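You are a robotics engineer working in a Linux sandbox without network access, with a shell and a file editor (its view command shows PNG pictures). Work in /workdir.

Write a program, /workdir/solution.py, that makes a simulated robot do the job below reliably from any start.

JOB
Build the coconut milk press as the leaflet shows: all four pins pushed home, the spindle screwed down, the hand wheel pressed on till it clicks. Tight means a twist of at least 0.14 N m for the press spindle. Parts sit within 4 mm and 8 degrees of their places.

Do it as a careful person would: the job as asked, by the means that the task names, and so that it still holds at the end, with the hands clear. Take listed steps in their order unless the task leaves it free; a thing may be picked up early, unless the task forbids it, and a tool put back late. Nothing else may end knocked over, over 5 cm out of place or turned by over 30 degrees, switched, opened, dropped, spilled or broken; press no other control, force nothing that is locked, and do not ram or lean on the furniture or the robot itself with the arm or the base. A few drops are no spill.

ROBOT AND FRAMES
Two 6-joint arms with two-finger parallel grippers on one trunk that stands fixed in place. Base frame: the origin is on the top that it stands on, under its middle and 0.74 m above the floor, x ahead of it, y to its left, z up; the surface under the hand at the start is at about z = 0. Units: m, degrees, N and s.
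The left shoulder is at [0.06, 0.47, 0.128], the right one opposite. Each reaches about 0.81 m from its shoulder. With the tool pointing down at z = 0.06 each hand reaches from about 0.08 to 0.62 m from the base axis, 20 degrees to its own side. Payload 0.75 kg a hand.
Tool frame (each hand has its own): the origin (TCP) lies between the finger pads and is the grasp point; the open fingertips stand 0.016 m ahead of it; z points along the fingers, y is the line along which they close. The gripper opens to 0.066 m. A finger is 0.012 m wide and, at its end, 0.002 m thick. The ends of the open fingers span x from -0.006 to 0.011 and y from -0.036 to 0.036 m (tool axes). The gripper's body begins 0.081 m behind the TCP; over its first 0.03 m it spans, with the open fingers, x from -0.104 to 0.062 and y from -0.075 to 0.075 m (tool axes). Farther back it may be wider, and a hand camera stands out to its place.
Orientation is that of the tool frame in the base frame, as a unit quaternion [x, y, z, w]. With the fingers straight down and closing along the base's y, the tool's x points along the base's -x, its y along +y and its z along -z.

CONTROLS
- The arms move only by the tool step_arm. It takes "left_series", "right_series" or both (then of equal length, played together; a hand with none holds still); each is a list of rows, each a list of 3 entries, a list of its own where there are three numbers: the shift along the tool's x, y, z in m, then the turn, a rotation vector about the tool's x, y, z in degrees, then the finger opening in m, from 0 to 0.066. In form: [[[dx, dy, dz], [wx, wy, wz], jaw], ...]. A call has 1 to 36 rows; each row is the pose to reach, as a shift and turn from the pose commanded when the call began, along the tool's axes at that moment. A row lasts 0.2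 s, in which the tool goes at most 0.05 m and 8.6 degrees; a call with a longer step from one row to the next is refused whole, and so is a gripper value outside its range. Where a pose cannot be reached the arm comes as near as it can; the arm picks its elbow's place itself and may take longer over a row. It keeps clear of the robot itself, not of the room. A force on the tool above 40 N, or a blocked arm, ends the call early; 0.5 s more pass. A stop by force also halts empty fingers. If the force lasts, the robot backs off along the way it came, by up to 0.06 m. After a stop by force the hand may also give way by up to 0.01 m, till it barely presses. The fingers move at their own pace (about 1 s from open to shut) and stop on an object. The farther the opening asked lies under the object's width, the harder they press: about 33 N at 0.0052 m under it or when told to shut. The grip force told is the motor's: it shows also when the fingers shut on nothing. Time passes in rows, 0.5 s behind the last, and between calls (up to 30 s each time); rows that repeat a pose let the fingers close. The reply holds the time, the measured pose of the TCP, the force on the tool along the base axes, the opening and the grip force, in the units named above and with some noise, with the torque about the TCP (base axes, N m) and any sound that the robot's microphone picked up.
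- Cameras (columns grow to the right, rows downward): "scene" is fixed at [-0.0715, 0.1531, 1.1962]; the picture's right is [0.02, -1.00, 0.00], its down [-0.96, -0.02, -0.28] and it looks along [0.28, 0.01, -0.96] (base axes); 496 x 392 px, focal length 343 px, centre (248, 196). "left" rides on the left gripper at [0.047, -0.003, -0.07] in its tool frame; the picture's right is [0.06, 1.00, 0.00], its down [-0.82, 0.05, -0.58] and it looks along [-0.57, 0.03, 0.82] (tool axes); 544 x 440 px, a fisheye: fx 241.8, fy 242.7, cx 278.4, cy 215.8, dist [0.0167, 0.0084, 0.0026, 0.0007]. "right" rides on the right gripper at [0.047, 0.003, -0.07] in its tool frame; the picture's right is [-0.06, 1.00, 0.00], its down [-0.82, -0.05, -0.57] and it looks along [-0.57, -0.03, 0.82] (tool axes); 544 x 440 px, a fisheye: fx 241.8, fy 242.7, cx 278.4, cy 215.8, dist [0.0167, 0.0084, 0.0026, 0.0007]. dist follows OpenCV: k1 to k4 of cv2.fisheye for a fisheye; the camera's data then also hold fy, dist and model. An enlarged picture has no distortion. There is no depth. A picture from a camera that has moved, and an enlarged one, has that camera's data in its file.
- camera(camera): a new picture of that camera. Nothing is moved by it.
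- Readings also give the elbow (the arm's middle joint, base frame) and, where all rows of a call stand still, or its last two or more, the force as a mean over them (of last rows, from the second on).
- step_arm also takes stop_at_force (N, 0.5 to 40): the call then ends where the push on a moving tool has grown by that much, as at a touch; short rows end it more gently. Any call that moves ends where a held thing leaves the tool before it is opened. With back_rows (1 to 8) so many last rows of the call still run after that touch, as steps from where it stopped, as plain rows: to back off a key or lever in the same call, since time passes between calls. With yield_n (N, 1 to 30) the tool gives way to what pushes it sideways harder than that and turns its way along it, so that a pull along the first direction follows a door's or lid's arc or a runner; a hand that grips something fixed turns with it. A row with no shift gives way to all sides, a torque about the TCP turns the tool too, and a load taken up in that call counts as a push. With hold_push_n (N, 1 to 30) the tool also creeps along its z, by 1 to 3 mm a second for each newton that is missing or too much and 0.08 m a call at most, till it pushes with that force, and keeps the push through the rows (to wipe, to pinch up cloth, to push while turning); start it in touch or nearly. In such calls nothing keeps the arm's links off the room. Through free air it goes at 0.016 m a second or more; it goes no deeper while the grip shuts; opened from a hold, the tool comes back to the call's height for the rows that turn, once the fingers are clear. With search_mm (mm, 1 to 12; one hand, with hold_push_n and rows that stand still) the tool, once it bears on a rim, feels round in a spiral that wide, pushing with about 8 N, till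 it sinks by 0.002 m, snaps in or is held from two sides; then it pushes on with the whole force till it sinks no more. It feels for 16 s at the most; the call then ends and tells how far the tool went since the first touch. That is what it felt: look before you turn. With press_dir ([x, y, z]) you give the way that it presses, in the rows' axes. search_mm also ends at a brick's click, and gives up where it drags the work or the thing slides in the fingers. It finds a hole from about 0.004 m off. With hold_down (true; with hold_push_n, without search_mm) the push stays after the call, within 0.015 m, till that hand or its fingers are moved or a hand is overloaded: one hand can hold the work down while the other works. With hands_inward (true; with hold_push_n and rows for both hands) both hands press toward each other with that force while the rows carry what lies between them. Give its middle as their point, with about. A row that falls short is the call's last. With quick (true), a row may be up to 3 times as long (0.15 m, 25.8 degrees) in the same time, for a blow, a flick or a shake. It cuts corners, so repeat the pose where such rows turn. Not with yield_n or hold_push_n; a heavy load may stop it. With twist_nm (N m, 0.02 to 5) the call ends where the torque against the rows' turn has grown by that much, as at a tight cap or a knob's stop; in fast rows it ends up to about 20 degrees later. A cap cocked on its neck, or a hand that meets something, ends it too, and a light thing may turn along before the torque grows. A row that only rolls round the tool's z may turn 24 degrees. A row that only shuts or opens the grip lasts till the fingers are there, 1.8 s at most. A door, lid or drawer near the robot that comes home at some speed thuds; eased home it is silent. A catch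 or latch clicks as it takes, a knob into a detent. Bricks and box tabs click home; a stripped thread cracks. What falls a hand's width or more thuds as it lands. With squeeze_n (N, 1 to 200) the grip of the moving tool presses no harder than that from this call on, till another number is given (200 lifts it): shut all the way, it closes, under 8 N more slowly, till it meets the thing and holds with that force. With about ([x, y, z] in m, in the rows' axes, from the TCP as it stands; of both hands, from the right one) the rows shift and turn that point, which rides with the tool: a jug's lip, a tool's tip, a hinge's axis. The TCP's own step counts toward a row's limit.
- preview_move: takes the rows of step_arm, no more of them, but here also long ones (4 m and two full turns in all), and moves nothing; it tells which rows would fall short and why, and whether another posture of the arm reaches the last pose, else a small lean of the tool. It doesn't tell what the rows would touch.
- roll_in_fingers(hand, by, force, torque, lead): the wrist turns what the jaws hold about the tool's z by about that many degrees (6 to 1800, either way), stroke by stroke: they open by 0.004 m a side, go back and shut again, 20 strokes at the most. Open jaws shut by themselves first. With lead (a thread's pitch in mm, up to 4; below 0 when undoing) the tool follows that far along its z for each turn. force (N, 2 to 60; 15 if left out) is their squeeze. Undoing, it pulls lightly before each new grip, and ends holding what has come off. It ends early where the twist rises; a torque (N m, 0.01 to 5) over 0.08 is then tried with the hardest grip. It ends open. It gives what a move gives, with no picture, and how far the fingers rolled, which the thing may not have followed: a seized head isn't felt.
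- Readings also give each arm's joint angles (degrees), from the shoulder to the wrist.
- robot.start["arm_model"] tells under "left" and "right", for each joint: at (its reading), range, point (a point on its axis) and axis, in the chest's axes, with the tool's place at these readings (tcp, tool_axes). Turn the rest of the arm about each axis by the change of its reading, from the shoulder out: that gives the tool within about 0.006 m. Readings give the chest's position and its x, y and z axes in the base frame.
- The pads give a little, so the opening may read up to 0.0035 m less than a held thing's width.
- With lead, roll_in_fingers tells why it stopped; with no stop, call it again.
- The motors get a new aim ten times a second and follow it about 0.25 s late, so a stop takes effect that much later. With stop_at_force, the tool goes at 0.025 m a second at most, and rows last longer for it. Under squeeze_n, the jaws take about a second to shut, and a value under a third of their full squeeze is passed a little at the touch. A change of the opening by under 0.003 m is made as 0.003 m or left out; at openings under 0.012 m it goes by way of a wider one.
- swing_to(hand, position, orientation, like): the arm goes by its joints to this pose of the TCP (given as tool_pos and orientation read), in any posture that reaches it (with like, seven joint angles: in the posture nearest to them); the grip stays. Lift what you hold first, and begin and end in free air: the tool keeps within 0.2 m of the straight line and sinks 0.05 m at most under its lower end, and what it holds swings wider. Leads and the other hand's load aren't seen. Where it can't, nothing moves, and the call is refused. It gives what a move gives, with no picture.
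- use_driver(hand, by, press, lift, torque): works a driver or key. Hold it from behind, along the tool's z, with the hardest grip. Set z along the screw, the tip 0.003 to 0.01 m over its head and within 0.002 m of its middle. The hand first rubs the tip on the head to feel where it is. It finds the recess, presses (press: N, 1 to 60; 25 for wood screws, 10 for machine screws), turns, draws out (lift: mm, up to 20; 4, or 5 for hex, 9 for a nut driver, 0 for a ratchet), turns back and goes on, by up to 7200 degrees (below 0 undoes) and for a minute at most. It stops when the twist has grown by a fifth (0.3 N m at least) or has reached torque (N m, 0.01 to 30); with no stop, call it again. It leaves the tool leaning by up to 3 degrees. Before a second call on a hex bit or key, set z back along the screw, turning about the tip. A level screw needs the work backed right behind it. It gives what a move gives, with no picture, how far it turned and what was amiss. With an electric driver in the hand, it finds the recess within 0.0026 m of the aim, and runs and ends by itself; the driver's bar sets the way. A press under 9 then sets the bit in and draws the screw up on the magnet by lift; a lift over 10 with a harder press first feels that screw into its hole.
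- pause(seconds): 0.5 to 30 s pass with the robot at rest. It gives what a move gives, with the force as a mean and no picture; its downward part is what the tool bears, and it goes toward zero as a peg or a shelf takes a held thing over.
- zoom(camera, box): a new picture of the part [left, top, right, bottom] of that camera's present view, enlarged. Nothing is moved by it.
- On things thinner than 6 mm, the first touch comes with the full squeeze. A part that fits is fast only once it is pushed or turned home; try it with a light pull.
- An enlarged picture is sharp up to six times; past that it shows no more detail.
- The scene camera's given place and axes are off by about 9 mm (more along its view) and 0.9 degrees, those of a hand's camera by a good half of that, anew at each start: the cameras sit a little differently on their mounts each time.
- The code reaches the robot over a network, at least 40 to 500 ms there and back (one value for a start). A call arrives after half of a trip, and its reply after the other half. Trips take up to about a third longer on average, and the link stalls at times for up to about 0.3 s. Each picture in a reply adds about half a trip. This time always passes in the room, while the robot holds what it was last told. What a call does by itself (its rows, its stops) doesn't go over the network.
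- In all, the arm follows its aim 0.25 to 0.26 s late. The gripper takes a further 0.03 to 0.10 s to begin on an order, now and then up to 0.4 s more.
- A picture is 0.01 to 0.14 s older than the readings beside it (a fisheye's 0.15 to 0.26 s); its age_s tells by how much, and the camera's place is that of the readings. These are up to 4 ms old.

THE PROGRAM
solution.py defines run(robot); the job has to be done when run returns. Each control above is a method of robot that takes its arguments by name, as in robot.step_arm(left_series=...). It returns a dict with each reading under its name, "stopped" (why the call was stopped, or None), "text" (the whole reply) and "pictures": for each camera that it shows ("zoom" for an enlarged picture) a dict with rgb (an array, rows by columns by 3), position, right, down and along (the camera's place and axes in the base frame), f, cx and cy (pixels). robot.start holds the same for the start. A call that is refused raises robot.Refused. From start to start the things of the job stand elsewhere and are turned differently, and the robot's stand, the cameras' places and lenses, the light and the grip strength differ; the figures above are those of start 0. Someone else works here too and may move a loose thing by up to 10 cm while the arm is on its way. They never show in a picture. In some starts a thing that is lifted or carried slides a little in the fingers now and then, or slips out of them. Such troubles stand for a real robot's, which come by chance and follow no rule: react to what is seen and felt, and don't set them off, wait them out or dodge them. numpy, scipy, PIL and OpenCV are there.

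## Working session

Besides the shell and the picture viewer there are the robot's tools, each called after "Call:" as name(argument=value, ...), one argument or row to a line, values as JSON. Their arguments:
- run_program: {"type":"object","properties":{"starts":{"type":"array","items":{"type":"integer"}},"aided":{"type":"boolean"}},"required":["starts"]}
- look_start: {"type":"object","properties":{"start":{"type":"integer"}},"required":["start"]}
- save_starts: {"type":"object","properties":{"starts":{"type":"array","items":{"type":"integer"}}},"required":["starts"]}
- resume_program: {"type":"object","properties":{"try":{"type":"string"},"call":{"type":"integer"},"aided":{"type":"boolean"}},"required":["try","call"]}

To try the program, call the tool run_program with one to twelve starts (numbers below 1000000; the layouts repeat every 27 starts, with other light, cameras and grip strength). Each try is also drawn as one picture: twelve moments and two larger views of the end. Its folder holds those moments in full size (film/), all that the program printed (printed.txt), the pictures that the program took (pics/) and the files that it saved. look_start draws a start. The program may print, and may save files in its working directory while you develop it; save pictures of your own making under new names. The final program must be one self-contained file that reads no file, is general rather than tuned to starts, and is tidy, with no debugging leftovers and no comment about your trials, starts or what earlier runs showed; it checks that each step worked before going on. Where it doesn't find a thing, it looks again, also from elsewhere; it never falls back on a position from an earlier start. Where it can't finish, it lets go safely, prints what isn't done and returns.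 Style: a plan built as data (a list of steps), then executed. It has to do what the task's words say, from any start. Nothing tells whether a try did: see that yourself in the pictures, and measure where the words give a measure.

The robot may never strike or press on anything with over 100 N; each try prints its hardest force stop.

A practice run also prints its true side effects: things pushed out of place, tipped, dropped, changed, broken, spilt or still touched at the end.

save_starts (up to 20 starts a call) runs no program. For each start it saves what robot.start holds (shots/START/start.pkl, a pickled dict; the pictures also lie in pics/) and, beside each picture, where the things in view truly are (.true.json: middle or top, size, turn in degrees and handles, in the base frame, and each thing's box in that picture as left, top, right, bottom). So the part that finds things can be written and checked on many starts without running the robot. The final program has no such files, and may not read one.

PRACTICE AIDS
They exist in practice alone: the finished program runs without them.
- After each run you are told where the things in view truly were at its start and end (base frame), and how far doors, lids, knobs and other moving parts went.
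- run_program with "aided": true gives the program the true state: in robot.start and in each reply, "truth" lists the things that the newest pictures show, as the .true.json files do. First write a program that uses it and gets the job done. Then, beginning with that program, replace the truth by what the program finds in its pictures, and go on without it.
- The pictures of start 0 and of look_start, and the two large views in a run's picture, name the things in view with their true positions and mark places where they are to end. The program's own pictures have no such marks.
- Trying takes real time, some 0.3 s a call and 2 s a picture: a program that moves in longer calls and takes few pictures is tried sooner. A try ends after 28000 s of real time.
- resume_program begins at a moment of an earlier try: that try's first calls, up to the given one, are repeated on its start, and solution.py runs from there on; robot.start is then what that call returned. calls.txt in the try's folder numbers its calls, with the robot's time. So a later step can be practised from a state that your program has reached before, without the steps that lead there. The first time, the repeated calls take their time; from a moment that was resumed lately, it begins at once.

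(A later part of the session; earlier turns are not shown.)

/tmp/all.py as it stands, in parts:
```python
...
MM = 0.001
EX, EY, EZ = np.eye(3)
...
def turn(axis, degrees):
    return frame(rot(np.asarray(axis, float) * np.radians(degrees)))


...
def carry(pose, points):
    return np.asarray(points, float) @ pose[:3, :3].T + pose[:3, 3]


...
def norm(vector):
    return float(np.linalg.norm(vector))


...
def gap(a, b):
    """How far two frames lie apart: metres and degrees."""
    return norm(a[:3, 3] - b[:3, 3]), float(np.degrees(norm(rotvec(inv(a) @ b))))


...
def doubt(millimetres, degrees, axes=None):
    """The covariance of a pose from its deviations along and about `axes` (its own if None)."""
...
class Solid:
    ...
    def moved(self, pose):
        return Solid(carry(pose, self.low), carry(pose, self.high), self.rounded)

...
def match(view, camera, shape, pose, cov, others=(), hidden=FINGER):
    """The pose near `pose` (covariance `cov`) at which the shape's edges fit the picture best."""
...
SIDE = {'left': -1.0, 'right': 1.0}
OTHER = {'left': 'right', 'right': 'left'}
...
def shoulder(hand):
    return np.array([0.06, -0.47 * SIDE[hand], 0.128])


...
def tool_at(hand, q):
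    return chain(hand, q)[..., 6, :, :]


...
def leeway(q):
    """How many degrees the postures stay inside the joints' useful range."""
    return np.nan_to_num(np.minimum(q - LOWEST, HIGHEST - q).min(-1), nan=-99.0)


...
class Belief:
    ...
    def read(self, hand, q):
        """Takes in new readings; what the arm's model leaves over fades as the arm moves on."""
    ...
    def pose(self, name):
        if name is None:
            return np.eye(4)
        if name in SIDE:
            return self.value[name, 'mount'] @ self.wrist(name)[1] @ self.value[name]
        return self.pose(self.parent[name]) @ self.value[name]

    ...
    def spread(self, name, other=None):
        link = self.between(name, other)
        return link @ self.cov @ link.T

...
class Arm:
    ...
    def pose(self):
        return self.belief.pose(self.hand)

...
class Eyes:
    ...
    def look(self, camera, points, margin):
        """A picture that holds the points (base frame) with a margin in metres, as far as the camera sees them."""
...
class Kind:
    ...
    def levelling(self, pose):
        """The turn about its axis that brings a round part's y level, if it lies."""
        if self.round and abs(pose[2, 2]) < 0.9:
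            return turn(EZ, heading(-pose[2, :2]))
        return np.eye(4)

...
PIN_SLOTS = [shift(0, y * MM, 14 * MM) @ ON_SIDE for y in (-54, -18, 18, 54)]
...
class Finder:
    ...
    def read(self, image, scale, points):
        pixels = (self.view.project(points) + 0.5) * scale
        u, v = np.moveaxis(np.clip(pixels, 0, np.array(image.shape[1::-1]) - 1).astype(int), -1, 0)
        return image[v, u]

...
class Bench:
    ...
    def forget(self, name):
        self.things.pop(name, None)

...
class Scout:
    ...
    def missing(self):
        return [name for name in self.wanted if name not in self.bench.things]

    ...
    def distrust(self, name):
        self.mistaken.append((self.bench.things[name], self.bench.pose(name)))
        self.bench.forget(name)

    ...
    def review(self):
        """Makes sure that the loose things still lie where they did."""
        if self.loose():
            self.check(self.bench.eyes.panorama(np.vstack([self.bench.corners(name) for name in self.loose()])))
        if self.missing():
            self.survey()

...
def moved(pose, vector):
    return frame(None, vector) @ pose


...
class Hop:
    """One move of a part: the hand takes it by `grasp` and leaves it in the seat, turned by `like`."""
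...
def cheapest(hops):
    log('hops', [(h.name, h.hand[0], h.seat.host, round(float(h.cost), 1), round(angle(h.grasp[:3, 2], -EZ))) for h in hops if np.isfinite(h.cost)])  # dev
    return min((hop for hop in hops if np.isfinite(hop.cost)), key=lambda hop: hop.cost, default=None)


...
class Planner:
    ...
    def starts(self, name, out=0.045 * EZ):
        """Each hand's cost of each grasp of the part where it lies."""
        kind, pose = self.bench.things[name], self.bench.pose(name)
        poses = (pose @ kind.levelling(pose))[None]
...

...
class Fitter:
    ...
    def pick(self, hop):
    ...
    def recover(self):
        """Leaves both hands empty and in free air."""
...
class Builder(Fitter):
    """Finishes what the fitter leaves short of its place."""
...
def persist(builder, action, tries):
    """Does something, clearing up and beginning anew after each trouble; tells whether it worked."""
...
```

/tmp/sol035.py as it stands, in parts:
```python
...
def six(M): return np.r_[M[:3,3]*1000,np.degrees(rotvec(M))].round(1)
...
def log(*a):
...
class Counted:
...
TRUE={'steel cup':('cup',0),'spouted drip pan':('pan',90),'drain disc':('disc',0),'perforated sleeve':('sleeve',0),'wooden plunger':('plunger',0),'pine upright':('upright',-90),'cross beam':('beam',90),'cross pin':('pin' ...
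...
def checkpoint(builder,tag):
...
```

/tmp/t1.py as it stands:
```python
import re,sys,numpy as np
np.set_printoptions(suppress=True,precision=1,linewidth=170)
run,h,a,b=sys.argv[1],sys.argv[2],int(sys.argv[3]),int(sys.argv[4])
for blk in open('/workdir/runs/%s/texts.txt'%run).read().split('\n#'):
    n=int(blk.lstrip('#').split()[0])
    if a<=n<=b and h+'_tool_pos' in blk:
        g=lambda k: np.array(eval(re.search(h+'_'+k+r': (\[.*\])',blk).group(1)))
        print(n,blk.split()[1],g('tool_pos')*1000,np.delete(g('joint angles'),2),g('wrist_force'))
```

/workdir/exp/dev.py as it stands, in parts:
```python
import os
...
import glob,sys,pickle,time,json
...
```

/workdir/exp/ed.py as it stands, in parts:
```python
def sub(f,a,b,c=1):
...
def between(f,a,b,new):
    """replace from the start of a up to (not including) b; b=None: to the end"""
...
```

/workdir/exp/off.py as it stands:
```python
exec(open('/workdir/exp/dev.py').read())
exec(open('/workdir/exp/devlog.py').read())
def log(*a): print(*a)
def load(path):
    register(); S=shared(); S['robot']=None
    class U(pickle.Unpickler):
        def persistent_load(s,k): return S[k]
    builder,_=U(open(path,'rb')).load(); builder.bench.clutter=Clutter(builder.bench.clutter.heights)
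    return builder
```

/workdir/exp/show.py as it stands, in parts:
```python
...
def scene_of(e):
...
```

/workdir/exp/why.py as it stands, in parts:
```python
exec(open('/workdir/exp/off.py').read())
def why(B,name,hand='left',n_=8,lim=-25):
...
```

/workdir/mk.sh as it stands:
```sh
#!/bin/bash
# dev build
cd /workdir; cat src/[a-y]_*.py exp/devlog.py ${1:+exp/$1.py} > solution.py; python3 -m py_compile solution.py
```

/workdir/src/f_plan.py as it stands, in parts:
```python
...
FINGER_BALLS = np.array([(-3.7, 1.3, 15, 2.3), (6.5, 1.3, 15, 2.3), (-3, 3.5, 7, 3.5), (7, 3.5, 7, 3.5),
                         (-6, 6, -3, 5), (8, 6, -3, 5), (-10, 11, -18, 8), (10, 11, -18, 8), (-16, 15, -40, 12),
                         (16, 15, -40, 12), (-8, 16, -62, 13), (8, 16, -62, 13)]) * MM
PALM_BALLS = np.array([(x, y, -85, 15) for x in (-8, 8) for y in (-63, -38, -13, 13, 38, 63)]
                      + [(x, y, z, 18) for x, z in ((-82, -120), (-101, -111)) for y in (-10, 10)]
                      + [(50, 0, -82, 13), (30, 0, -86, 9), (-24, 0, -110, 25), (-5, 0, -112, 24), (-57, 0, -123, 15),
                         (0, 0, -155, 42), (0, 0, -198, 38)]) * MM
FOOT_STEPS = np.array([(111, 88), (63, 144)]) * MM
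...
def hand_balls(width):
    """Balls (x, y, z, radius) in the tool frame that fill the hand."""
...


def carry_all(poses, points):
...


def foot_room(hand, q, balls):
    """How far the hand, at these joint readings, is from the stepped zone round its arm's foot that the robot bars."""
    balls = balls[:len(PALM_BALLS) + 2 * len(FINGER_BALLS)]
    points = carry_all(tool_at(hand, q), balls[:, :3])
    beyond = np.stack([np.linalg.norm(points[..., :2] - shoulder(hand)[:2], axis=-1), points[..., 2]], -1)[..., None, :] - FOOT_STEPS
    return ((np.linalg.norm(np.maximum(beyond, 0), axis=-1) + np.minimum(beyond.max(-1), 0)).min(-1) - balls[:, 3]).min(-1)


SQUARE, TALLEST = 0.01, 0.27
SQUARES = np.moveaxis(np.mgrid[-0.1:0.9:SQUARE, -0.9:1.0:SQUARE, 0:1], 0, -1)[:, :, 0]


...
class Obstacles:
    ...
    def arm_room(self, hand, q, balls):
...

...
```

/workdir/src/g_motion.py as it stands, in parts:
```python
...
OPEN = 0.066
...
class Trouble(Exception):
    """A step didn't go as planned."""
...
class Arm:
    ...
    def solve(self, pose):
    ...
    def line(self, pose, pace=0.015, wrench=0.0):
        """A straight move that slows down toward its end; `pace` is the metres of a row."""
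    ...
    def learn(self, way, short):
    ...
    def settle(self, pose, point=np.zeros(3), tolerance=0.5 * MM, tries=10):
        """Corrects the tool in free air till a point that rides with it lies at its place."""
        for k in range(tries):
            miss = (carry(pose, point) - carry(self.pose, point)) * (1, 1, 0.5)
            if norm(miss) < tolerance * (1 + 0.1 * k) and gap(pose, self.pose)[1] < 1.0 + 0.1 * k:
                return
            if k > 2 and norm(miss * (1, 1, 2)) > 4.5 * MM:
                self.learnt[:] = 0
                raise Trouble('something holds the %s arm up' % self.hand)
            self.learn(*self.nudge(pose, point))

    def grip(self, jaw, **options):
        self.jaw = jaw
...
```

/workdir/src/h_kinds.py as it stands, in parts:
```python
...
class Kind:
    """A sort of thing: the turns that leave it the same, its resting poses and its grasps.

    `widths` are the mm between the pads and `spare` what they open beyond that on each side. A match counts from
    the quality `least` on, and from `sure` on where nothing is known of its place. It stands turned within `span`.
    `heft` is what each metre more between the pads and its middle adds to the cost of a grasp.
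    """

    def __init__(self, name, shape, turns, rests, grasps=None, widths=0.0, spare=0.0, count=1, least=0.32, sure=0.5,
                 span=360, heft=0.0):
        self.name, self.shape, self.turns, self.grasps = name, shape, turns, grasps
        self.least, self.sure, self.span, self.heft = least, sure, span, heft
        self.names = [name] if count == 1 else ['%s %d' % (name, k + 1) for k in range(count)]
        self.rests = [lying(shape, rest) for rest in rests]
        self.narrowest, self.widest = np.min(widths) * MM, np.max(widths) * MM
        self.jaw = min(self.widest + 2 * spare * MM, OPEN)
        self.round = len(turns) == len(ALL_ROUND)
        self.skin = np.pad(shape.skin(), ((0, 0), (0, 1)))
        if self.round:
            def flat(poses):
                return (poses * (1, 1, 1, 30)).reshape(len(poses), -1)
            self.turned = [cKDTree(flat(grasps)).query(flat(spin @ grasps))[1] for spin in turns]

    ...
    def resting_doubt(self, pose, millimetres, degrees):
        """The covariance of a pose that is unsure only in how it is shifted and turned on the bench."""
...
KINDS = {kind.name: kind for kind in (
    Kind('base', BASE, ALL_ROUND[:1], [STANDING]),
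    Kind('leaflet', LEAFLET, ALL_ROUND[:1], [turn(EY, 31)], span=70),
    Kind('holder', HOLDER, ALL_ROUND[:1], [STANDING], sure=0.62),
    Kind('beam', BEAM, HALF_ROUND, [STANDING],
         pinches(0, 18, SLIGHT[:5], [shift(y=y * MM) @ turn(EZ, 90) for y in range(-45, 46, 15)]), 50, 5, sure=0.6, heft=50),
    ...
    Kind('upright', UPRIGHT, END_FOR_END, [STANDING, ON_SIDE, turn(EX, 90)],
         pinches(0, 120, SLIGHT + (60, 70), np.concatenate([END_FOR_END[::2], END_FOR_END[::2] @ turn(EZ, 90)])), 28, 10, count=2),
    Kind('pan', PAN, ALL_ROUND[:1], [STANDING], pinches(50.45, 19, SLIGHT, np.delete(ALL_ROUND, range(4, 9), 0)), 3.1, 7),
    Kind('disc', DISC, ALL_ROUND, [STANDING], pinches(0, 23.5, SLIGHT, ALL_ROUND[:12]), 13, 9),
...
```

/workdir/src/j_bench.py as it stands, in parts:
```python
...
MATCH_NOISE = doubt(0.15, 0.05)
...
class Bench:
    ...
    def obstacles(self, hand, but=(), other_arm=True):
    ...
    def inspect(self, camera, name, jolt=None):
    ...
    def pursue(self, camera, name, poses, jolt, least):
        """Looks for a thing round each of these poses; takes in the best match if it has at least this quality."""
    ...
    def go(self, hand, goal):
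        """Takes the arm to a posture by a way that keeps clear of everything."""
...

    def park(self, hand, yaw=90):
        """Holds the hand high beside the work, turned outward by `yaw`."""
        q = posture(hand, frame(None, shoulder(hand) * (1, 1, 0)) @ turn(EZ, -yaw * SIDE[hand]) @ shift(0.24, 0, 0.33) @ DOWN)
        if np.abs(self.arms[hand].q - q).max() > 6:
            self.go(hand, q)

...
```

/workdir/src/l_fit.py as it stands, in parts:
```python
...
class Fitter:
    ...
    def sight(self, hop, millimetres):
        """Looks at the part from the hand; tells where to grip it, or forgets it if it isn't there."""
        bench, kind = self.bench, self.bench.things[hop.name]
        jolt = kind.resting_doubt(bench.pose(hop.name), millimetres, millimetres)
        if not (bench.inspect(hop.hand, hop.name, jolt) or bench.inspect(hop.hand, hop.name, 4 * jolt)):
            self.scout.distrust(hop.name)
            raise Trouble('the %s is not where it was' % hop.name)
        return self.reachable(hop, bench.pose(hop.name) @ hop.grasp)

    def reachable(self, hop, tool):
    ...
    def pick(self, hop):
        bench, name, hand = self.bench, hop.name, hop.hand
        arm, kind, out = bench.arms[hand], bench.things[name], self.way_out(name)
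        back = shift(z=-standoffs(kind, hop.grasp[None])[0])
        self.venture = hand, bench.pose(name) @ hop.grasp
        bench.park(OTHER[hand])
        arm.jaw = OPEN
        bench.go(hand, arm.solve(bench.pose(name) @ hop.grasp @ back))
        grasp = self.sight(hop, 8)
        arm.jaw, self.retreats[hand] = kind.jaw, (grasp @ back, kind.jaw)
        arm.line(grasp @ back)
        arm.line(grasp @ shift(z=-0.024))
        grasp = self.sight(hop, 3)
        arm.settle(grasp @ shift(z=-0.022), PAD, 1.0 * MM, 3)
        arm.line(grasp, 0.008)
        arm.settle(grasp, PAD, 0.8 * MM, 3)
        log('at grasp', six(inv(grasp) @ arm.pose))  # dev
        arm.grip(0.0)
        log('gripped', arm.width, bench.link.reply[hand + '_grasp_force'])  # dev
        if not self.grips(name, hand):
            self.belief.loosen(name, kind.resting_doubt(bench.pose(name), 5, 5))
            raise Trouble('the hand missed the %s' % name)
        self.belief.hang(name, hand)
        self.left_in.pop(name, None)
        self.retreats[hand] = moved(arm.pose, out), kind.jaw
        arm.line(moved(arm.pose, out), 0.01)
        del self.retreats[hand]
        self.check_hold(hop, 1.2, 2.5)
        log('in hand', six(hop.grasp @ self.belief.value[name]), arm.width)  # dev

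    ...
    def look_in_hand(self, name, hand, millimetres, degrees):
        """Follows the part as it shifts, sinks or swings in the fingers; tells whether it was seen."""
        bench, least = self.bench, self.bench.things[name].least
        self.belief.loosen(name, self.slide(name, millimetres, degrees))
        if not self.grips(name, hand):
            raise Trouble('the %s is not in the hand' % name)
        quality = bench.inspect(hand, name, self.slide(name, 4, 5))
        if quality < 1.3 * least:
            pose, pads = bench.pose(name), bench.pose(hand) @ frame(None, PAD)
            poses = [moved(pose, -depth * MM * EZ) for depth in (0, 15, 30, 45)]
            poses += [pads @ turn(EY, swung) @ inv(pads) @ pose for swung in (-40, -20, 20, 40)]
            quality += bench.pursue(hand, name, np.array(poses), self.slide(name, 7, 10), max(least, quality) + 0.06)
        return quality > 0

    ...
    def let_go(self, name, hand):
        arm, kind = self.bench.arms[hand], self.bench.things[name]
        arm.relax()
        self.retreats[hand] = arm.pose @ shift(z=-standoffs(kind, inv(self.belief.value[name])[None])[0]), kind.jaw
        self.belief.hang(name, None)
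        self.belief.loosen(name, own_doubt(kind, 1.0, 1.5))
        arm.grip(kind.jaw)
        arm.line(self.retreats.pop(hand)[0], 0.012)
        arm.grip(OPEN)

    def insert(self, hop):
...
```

```bash
cd /workdir && for p in "030_start11 646 668" "031_start14 234 250" "031_start6 284 300" "035_start1 353 372" "035_start14 190 206" "035_start29 177 192"; do set -- $p; echo "== $1"; awk -v a=$2 -v b=$3 '$1>=a && $1<=b' runs/$1/log.txt | grep -E "TROUBLE|GONE|FOUND|spindle|sleeve|plunger|beam|disc" | grep -vE "hops|find" | cut -c1-120 | head -12; done; python3 /tmp/t1.py 035_start1 left 355 357; python3 /tmp/t1.py 035_start14 right 192 194;python3 /tmp/t1.py 035_start29 right 179 181; grep -A22 "^#193 " runs/035_start14/texts.txt | cut -c1-200
```

```text
== 030_start11
649 TROUBLE the left arm was stopped in row 7 (left hand): the held thing left the tool; the commanded pose is now the m
665    see#311 scene spindle q0.39 w149 s0.3 [-0.   0.   0.  -0.1 -0.   0. ] 
665 FOUND spindle [ 242.8  234.2    5.5  101.7   24.7 -120. ]
668    see#312 left spindle q0.39 w170 s2.1 [-0.8  0.1 -0.1 -0.2 -0.1  0. ] 
== 031_start14
237 TROUBLE the right arm was stopped in row 5 (right hand): the held thing left the tool; the commanded pose is now the
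241    see#173 scene beam q0.88 w383 s0.2 [ 0. -0.  0.  0. -0. -0.] 
241    see#181 scene plunger q0.79 w120 s0.4 [ 0.   0.1 -0.   0.  -0.   0. ] 
241    see#183 scene spindle q0.42 w70 s0.3 [ 0.  0. -0. -0. -0.  0.] 
== 031_start6
287 TROUBLE the left arm was stopped in row 5 (left hand): the held thing left the tool; the commanded pose is now the m
291    see#181 scene beam q0.87 w317 s0.4 [-0.   0.   0.1  0.   0.  -0. ] 
291    see#186 scene spindle q0.39 w52 s0.1 [ 0. -0. -0. -0. -0.  0.] 
300    see#187 scene beam q0.86 w299 s0.5 [-0.1 -0.   0.   0.   0.   0. ] 
300    see#193 scene spindle q0.36 w54 s0.1 [ 0.  0. -0. -0. -0.  0.] 
== 035_start1
356 TROUBLE the left arm was stopped in row 8 (left hand): the held thing left the tool; the commanded pose is now the m
359    see#242 scene spindle q0.50 w60 s0.2 [ 0. -0.  0. -0.  0.  0.] 
371    see#250 scene spindle q0.53 w54 s0.3 [-0. -0. -0.  0. -0. -0.] 
372    see#251 scene beam q0.85 w485 s1.2 [-0.2  0.   0.2 -0.1 -0.1 -0. ] 
372 FOUND beam [344.8 254.2   0.1   0.   -0.1  84.3]
== 035_start14
193 TROUBLE the right arm was stopped in row 5 (right hand): the held thing left the tool; the commanded pose is now the
199    see#155 scene beam q0.89 w365 s0.2 [-0.  0.  0. -0. -0.  0.] 
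199    see#163 scene plunger q0.79 w115 s0.3 [ 0.  0. -0.  0. -0.  0.] 
199    see#165 scene sleeve q0.81 w150 s0.2 [-0. -0.  0.  0. -0. -0.] 
199    see#166 scene spindle q0.41 w68 s0.3 [ 0.1 -1.1  0.8 -1.  -0.   0.2] JOLT
== 035_start29
180 TROUBLE the right arm was stopped in row 6 (right hand): the held thing left the tool; the commanded pose is now the
184    see#129 scene beam q0.85 w368 s0.4 [-0.  -0.   0.1 -0.  -0.   0. ] 
184    see#137 scene plunger q0.75 w124 s0.4 [-0.   0.1 -0.   0.  -0.  -0. ] 
184    see#139 scene sleeve q0.73 w123 s0.2 [-0.  0.  0.  0. -0.  0.] 
184    see#140 scene spindle q0.39 w58 s0.3 [ 0.   0.  -0.1  0.1 -0.  -0. ] 
355 step_arm [347.  244.2  25.2] [ 42.4   8.5 122.2 -12.   40.3  53. ] [ 0.   0.6 -0.7]
356 step_arm [348.9 243.9  70.7] [ 42.5   3.5 118.4 -10.8  48.8  51.2] [0.1 1.1 0.1]
357 step_arm [348.8 243.7  70.7] [ 42.5   3.5 118.4 -10.8  48.8  51.2] [-1.8  1.4 -0.3]
192 step_arm [ 429.5 -168.2   31.7] [ 48.5  21.6 105.6 -38.2  38.4  79. ] [-1.7 -0.3  0.3]
193 step_arm [ 428.8 -169.2   74.2] [ 48.5  17.2 102.8 -33.2  44.7  72.4] [-2.7 -2.4  0.2]
194 step_arm [ 429.7 -169.6   74.7] [ 48.5  17.2 102.8 -33.7  44.7  72.8] [1.  1.3 0.6]
179 step_arm [ 440.5 -248.5   36.2] [ 41.8  16.  115.  -46.6  37.4  86.5] [-1.9 -1.6 -0.4]
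180 step_arm [ 443.4 -249.7   81.9] [ 41.7  11.1 111.9 -41.1  43.7  78.9] [0.8 0.  0. ]
181 step_arm [ 443.3 -249.8   81.8] [ 41.7  11.1 111.9 -41.1  43.7  78.9] [0.5 0.8 1.6]
#193 step_arm
clock: 409.0
left_tool_pos: [0.0498, 0.704, 0.3296]
left_orientation: [0.715, -0.698, -0.017, 0.029]
left_wrist_force: [0.1, 0.5, 0.0]
left_wrist_torque: [0.06, 0.03, -0.02]
left_width: 0.0659
left_grasp_force: 0.0
left_joint angles: [-89.3, -19.8, 0.0, 90.6, -4.0, 110.3, 0.7]
left_elbow: [0.0589, 0.424, 0.4299]
right_tool_pos: [0.4288, -0.1692, 0.0742]
right_orientation: [0.027, 0.965, 0.0, 0.26]
right_wrist_force: [-2.7, -2.4, 0.2]
right_wrist_torque: [0.05, -0.07, 0.12]
right_width: 0.0
right_grasp_force: 21.3
right_joint angles: [48.5, 17.2, 0.0, 102.8, -33.2, 44.7, 72.4]
right_elbow: [0.156, -0.3609, 0.3971]
right joints allow a turn about the tool's z of: [100.0, -240.0]
chest position: [-0.0, -0.0002, 0.1281]
chest axes: [[1.0, 0.0, 0.0], [0.0, 1.0, 0.0], [0.0, 0.0, 1.0]]
stopped in row 5 (right hand): the held thing left the tool; the commanded pose is now the measured one
#194 step_arm
```

```bash
cd /workdir && for p in "030_start11 spindle" "031_start14 sleeve" "031_start6 plunger" "035_start1 beam" "035_start14 disc" "035_start29 disc"; do set -- $p; echo "== $1"; grep -E "FOUND $2|GONE $2" runs/$1/log.txt | cut -c1-120; done; for p in "035_start14 2 disc" "035_start29 2 disc" "035_start1 7 beam" "031_start14 3 sleeve" "031_start6 4 plunger" "030_start11 12 spindle"; do set -- $p; python3 - <<EOF
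exec(open('/workdir/exp/off.py').read())
try:
    b=load('/workdir/runs/$1/cp_$2.pkl'); print('$1 before', six(b.bench.pose('$3')))
except Exception as e: print('$1',repr(e))
EOF
done
```

```text
== 030_start11
71 FOUND spindle [ 266.6  197.2    5.5  102.8   23.3 -121.2]
665 FOUND spindle [ 242.8  234.2    5.5  101.7   24.7 -120. ]
== 031_start14
70 FOUND sleeve [ 197.2 -224.2    0.2    0.    -0.    -0.6]
254 FOUND sleeve [ 196.4 -221.     0.1    0.    -0.    -0.5]
== 031_start6
63 FOUND plunger [555.2 209.9   0.1   0.   -0.1  -0.6]
275 FOUND plunger [602.7 239.5   0.1   0.   -0.1  -0.5]
301 FOUND plunger [603.6 240.1   0.1   0.   -0.1  -0.5]
== 035_start1
60 FOUND beam [344.2 249.1   0.1   0.1   0.1 -91. ]
372 FOUND beam [344.8 254.2   0.1   0.   -0.1  84.3]
== 035_start14
66 FOUND disc [ 432.9 -172.1   -0.1   -0.     0.    -0.5]
212 FOUND disc [ 433.8 -171.7    0.     0.    -0.    -0.5]
== 035_start29
68 FOUND disc [ 438.3 -263.2   -0.     0.     0.    -0.5]
197 FOUND disc [ 438.9 -263.8   -0.1    0.     0.    -0.5]
035_start14 before [ 432.9 -172.1    0.     0.     0.    -0.5]
035_start29 before [ 438.4 -263.     0.1    0.    -0.    -0.5]
035_start1 before [344.6 249.2   0.2   0.2   0.  -90.9]
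031_start14 before [ 197.3 -224.4    0.3   -0.    -0.    -0.6]
031_start6 before [555.3 210.    0.    0.   -0.1  -0.6]
030_start11 before [ 268.6  191.9    5.3  104.2   21.2 -122.9]
```

```bash
cd /workdir && cat > /tmp/e2.py <<'EOF'
exec(open('/workdir/exp/ed.py').read())
# foot zone: keep a wider berth
between('src/f_plan.py','def foot_room','\n\nSQUARE, TALLEST','''def foot_room(hand, q, balls):
    """The room, cautiously reckoned, between the hand at these joint readings and the barred zone round its arm's foot."""
    balls = balls[:len(PALM_BALLS) + 2 * len(FINGER_BALLS)]
    points = carry_all(tool_at(hand, q), balls[:, :3])
    radii = np.linalg.norm(points[..., :2] - shoulder(hand)[:2], axis=-1)
    beyond = np.stack([radii, points[..., 2]], -1)[..., None, :] - FOOT_STEPS
    distance = (np.linalg.norm(np.maximum(beyond, 0), axis=-1) + np.minimum(beyond.max(-1), 0)).min(-1)
    return ((distance - balls[:, 3]).min(-1) - 2 * MM) / 2
''')
# settle: held up only if it stays far off
between('src/g_motion.py','        for k in range(tries):\n            miss','            self.learn(*self.nudge','''        far = 0
        for k in range(tries):
            miss = carry(pose, point) - carry(self.pose, point)
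            if norm(miss * (1, 1, 0.5)) < tolerance * (1 + 0.1 * k) and gap(pose, self.pose)[1] < 1.0 + 0.1 * k:
                return
            far = far + 1 if norm(miss) > 4.5 * MM else 0
            if far > 3:
                self.learnt[:] = 0
                raise Trouble('something holds the %s arm up' % self.hand)
''')
# wide jaw only with room
sub('src/j_bench.py','''    def park(self''','''    def spread(self, hand, tool, jaw):
        """The empty hand's opening at a pose: wide, which frees its camera's view, where there is room; else `jaw`."""
        q = self.arms[hand].solve(tool)
        roomy = leeway(q) > -5 and self.obstacles(hand, other_arm=False).arm_room(hand, q[None], hand_balls(OPEN))[0] > 4 * MM
        return OPEN if roomy else jaw

    def park(self''')
sub('src/l_fit.py','''        self.venture = hand, bench.pose(name) @ hop.grasp
        bench.park(OTHER[hand])
        arm.jaw = OPEN
        bench.go(hand, arm.solve(bench.pose(name) @ hop.grasp @ back))
''','''        grasp = bench.pose(name) @ hop.grasp
        self.venture = hand, grasp
        bench.park(OTHER[hand])
        arm.jaw = bench.spread(hand, grasp @ back, kind.jaw)
        bench.go(hand, arm.solve(grasp @ back))
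''')
sub('src/l_fit.py','''        arm.line(self.retreats.pop(hand)[0], 0.012)
        arm.grip(OPEN)
''','''        arm.line(self.retreats.pop(hand)[0], 0.012)
        arm.grip(self.bench.spread(hand, arm.pose, kind.jaw))
''')
sub('src/m_build.py','''        bench.park(OTHER[hand])
        bench.go(hand, arm.solve(before))
''','''        bench.park(OTHER[hand])
        arm.jaw = bench.spread(hand, before, 0.02)
        bench.go(hand, arm.solve(before))
''')
sub('src/m_build.py','''        del self.retreats[hand]
        arm.grip(OPEN)
''','''        del self.retreats[hand]
        arm.grip(bench.spread(hand, arm.pose, 0.02))
''')
# lookalike
between('src/l_fit.py','        bench, kind = self.bench, self.bench.things[hop.name]\n        jolt = kind.resting_doubt','        return self.reachable(hop, bench.pose','''        bench, name, kind = self.bench, hop.name, self.bench.things[hop.name]
        jolt = kind.resting_doubt(bench.pose(name), millimetres, millimetres)
        quality = bench.inspect(hop.hand, name, jolt) or bench.inspect(hop.hand, name, 4 * jolt)
        if quality < 0.55 and kind.lookalike is not None:
            poses = (bench.pose(name) @ kind.lookalike)[None]
            if bench.pursue(hop.hand, name, poses, jolt + doubt(1.5, 0.3), max(quality, kind.least) + 0.08):
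                raise Trouble('the %s is turned otherwise than it seemed' % name)
        if not quality:
            self.scout.distrust(name)
            raise Trouble('the %s is not where it was' % name)
''')
sub('src/l_fit.py','return self.reachable(hop, bench.pose(hop.name) @ hop.grasp)','return self.reachable(hop, bench.pose(name) @ hop.grasp)')
sub('src/l_fit.py','if quality < 1.3 * least:','if quality < least + 0.15:')
sub('src/h_kinds.py','''    `heft` is what each metre more between the pads and its middle adds to the cost of a grasp.
''','''    `heft` is what each metre more between the pads and its middle adds to the cost of a grasp.
    After the turn `lookalike` it looks much the same from afar.
''')
sub('src/h_kinds.py','span=360, heft=0.0):','span=360, heft=0.0, lookalike=None):')
sub('src/h_kinds.py','self.least, self.sure, self.span, self.heft = least, sure, span, heft','self.least, self.sure, self.span, self.heft, self.lookalike = least, sure, span, heft, lookalike')
sub('src/h_kinds.py','''END_FOR_END[::2] @ turn(EZ, 90)])), 28, 10, count=2),''','''END_FOR_END[::2] @ turn(EZ, 90)])),
         28, 10, count=2, least=0.28, lookalike=turn(EZ, 90)),''')
EOF
python3 /tmp/e2.py && ./mk.sh && cat > /tmp/t2.py <<'EOF'
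exec(open('/workdir/exp/show.py').read().split("if __name__")[0])
for run in ['035_start38','035_start6','035_start19','035_start37','035_start1']:
    for e in load(run):
        if not e['name'].startswith('upright') or e['camera']=='scene': continue
        K=KINDS['upright']
        if carry(e['found'],K.shape.middle)[2]>0.09: continue
        v,shape,others=scene_of(e)
        P=e['found']@K.lookalike
        m=match(v,e['cam'],shape,P,K.resting_doubt(P,8,8)+doubt(1.5,.3)+MATCH_NOISE,others)
        print(run,e['k'],'q %.2f look %.2f'%(e['q'],m.quality))
EOF
python3 /tmp/t2.py
```

```text
035_start38 211 q 0.34 look 0.64
035_start38 212 q 0.40 look 0.63
035_start38 234 q 0.37 look 0.68
035_start38 235 q 0.47 look 0.71
035_start38 292 q 0.25 look 0.68
035_start38 293 q 0.24 look 0.68
035_start38 325 q 0.76 look 0.45
035_start38 326 q 0.57 look 0.31
035_start38 327 q 0.76 look 0.43
035_start38 328 q 0.77 look 0.46
035_start38 345 q 0.61 look 0.25
035_start38 346 q 0.64 look 0.30
035_start6 53 q 0.67 look 0.28
035_start6 60 q 0.70 look 0.36
035_start6 73 q 0.77 look 0.45
035_start6 190 q 0.80 look 0.24
035_start6 191 q 0.77 look 0.37
035_start6 202 q 0.70 look 0.30
035_start6 203 q 0.63 look 0.28
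035_start19 51 q 0.77 look 0.36
035_start19 57 q 0.59 look 0.28
035_start19 67 q 0.76 look 0.44
035_start19 230 q 0.78 look 0.39
035_start19 231 q 0.79 look 0.44
035_start19 247 q 0.74 look 0.25
035_start19 248 q 0.67 look 0.27
035_start37 168 q 0.77 look 0.24
035_start37 169 q 0.79 look 0.36
035_start37 181 q 0.65 look 0.24
035_start37 182 q 0.64 look 0.17
035_start1 51 q 0.77 look 0.46
035_start1 63 q 0.73 look 0.57
035_start1 245 q 0.72 look 0.36
035_start1 246 q 0.69 look 0.36
035_start1 261 q 0.68 look 0.38
035_start1 262 q 0.67 look 0.43
```

```bash
cd /workdir && cat > exp/drop.py <<'EOF'


def run(robot):
    robot = Counted(robot); builder = Builder(robot); bench = builder.bench; rng = np.random.default_rng(int(abs(robot.start['left_joint angles'][0]*1000+robot.start['pictures']['scene']['f']*100)))
    persist(builder, builder.scout.begin, 3)
    checkpoint(builder, 0)
    def snap(tag, point):
        v = bench.eyes.look('scene', point[None], 0.09)
        if v is not None: cv2.imwrite('drop_%s.jpg' % tag, v.rgb[:, :, ::-1])
    def best(names, how):
        options = []
        for name in names:
            kind = bench.things[name]; st = builder.planner.starts(name)
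            for hand in SIDE:
                c = st[hand] + how(kind); i = c.argmin()
                options.append(Hop(name, hand, kind.levelling(bench.pose(name)) @ kind.grasps[i], None, None, c[i]))
        return cheapest(options)
    for k, kname in enumerate(['pin', 'wheel', 'pin', 'upright', 'pin', 'cup', 'wheel', 'pin']):
        state = {}
        def drop():
            names = [n for n in KINDS[kname].names if n in bench.things]
            if kname == 'pin':
                slots = bench.pose('rest') @ PIN_SLOTS
                names = [n for n in names if min(norm((bench.pose(n) - s)[:3, 3]) for s in slots) < 0.006]
            hop = best(names, lambda kind: rng.uniform(0, 1.5, len(kind.grasps))) if names else None
            if hop is None: return
            arm = bench.arms[hop.hand]; state['at'] = carry(bench.pose(hop.name), bench.things[hop.name].shape.middle)
            h = rng.uniform(0.02, 0.045)
            builder.way_out = lambda name: h * EZ
            builder.check_hold = lambda *a: None
            try: builder.pick(hop)
            finally: del builder.way_out, builder.check_hold
            arm.grip(bench.things[hop.name].jaw)
            builder.retreats[hop.hand] = moved(arm.pose, 0.03 * EZ), bench.things[hop.name].jaw
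            log('DROPPED', k, hop.name, 'h %.0f' % (h * 1000), state['at'] * 1000)
            bench.forget(hop.name); state['name'] = hop.name
        persist(builder, drop, 2)
        if 'name' not in state: continue
        def find():
            builder.recover()
            for hand in SIDE: bench.park(hand)
            snap('%d_%s' % (k, kname), state['at'])
            for t in robot.truth or []:
                if TRUE.get(t['name'], (0,))[0] == kname: log('TRUTH', t['name'], t['centre'], t['yaw'], t['tilt'])
            builder.scout.review()
            log('MISSING', builder.scout.missing())
        persist(builder, find, 2)
        checkpoint(builder, k + 1)
        builder.scout.wanted = [n for n in builder.scout.wanted if n in bench.things]
EOF
./mk.sh drop && echo ok
```

```text
ok
```

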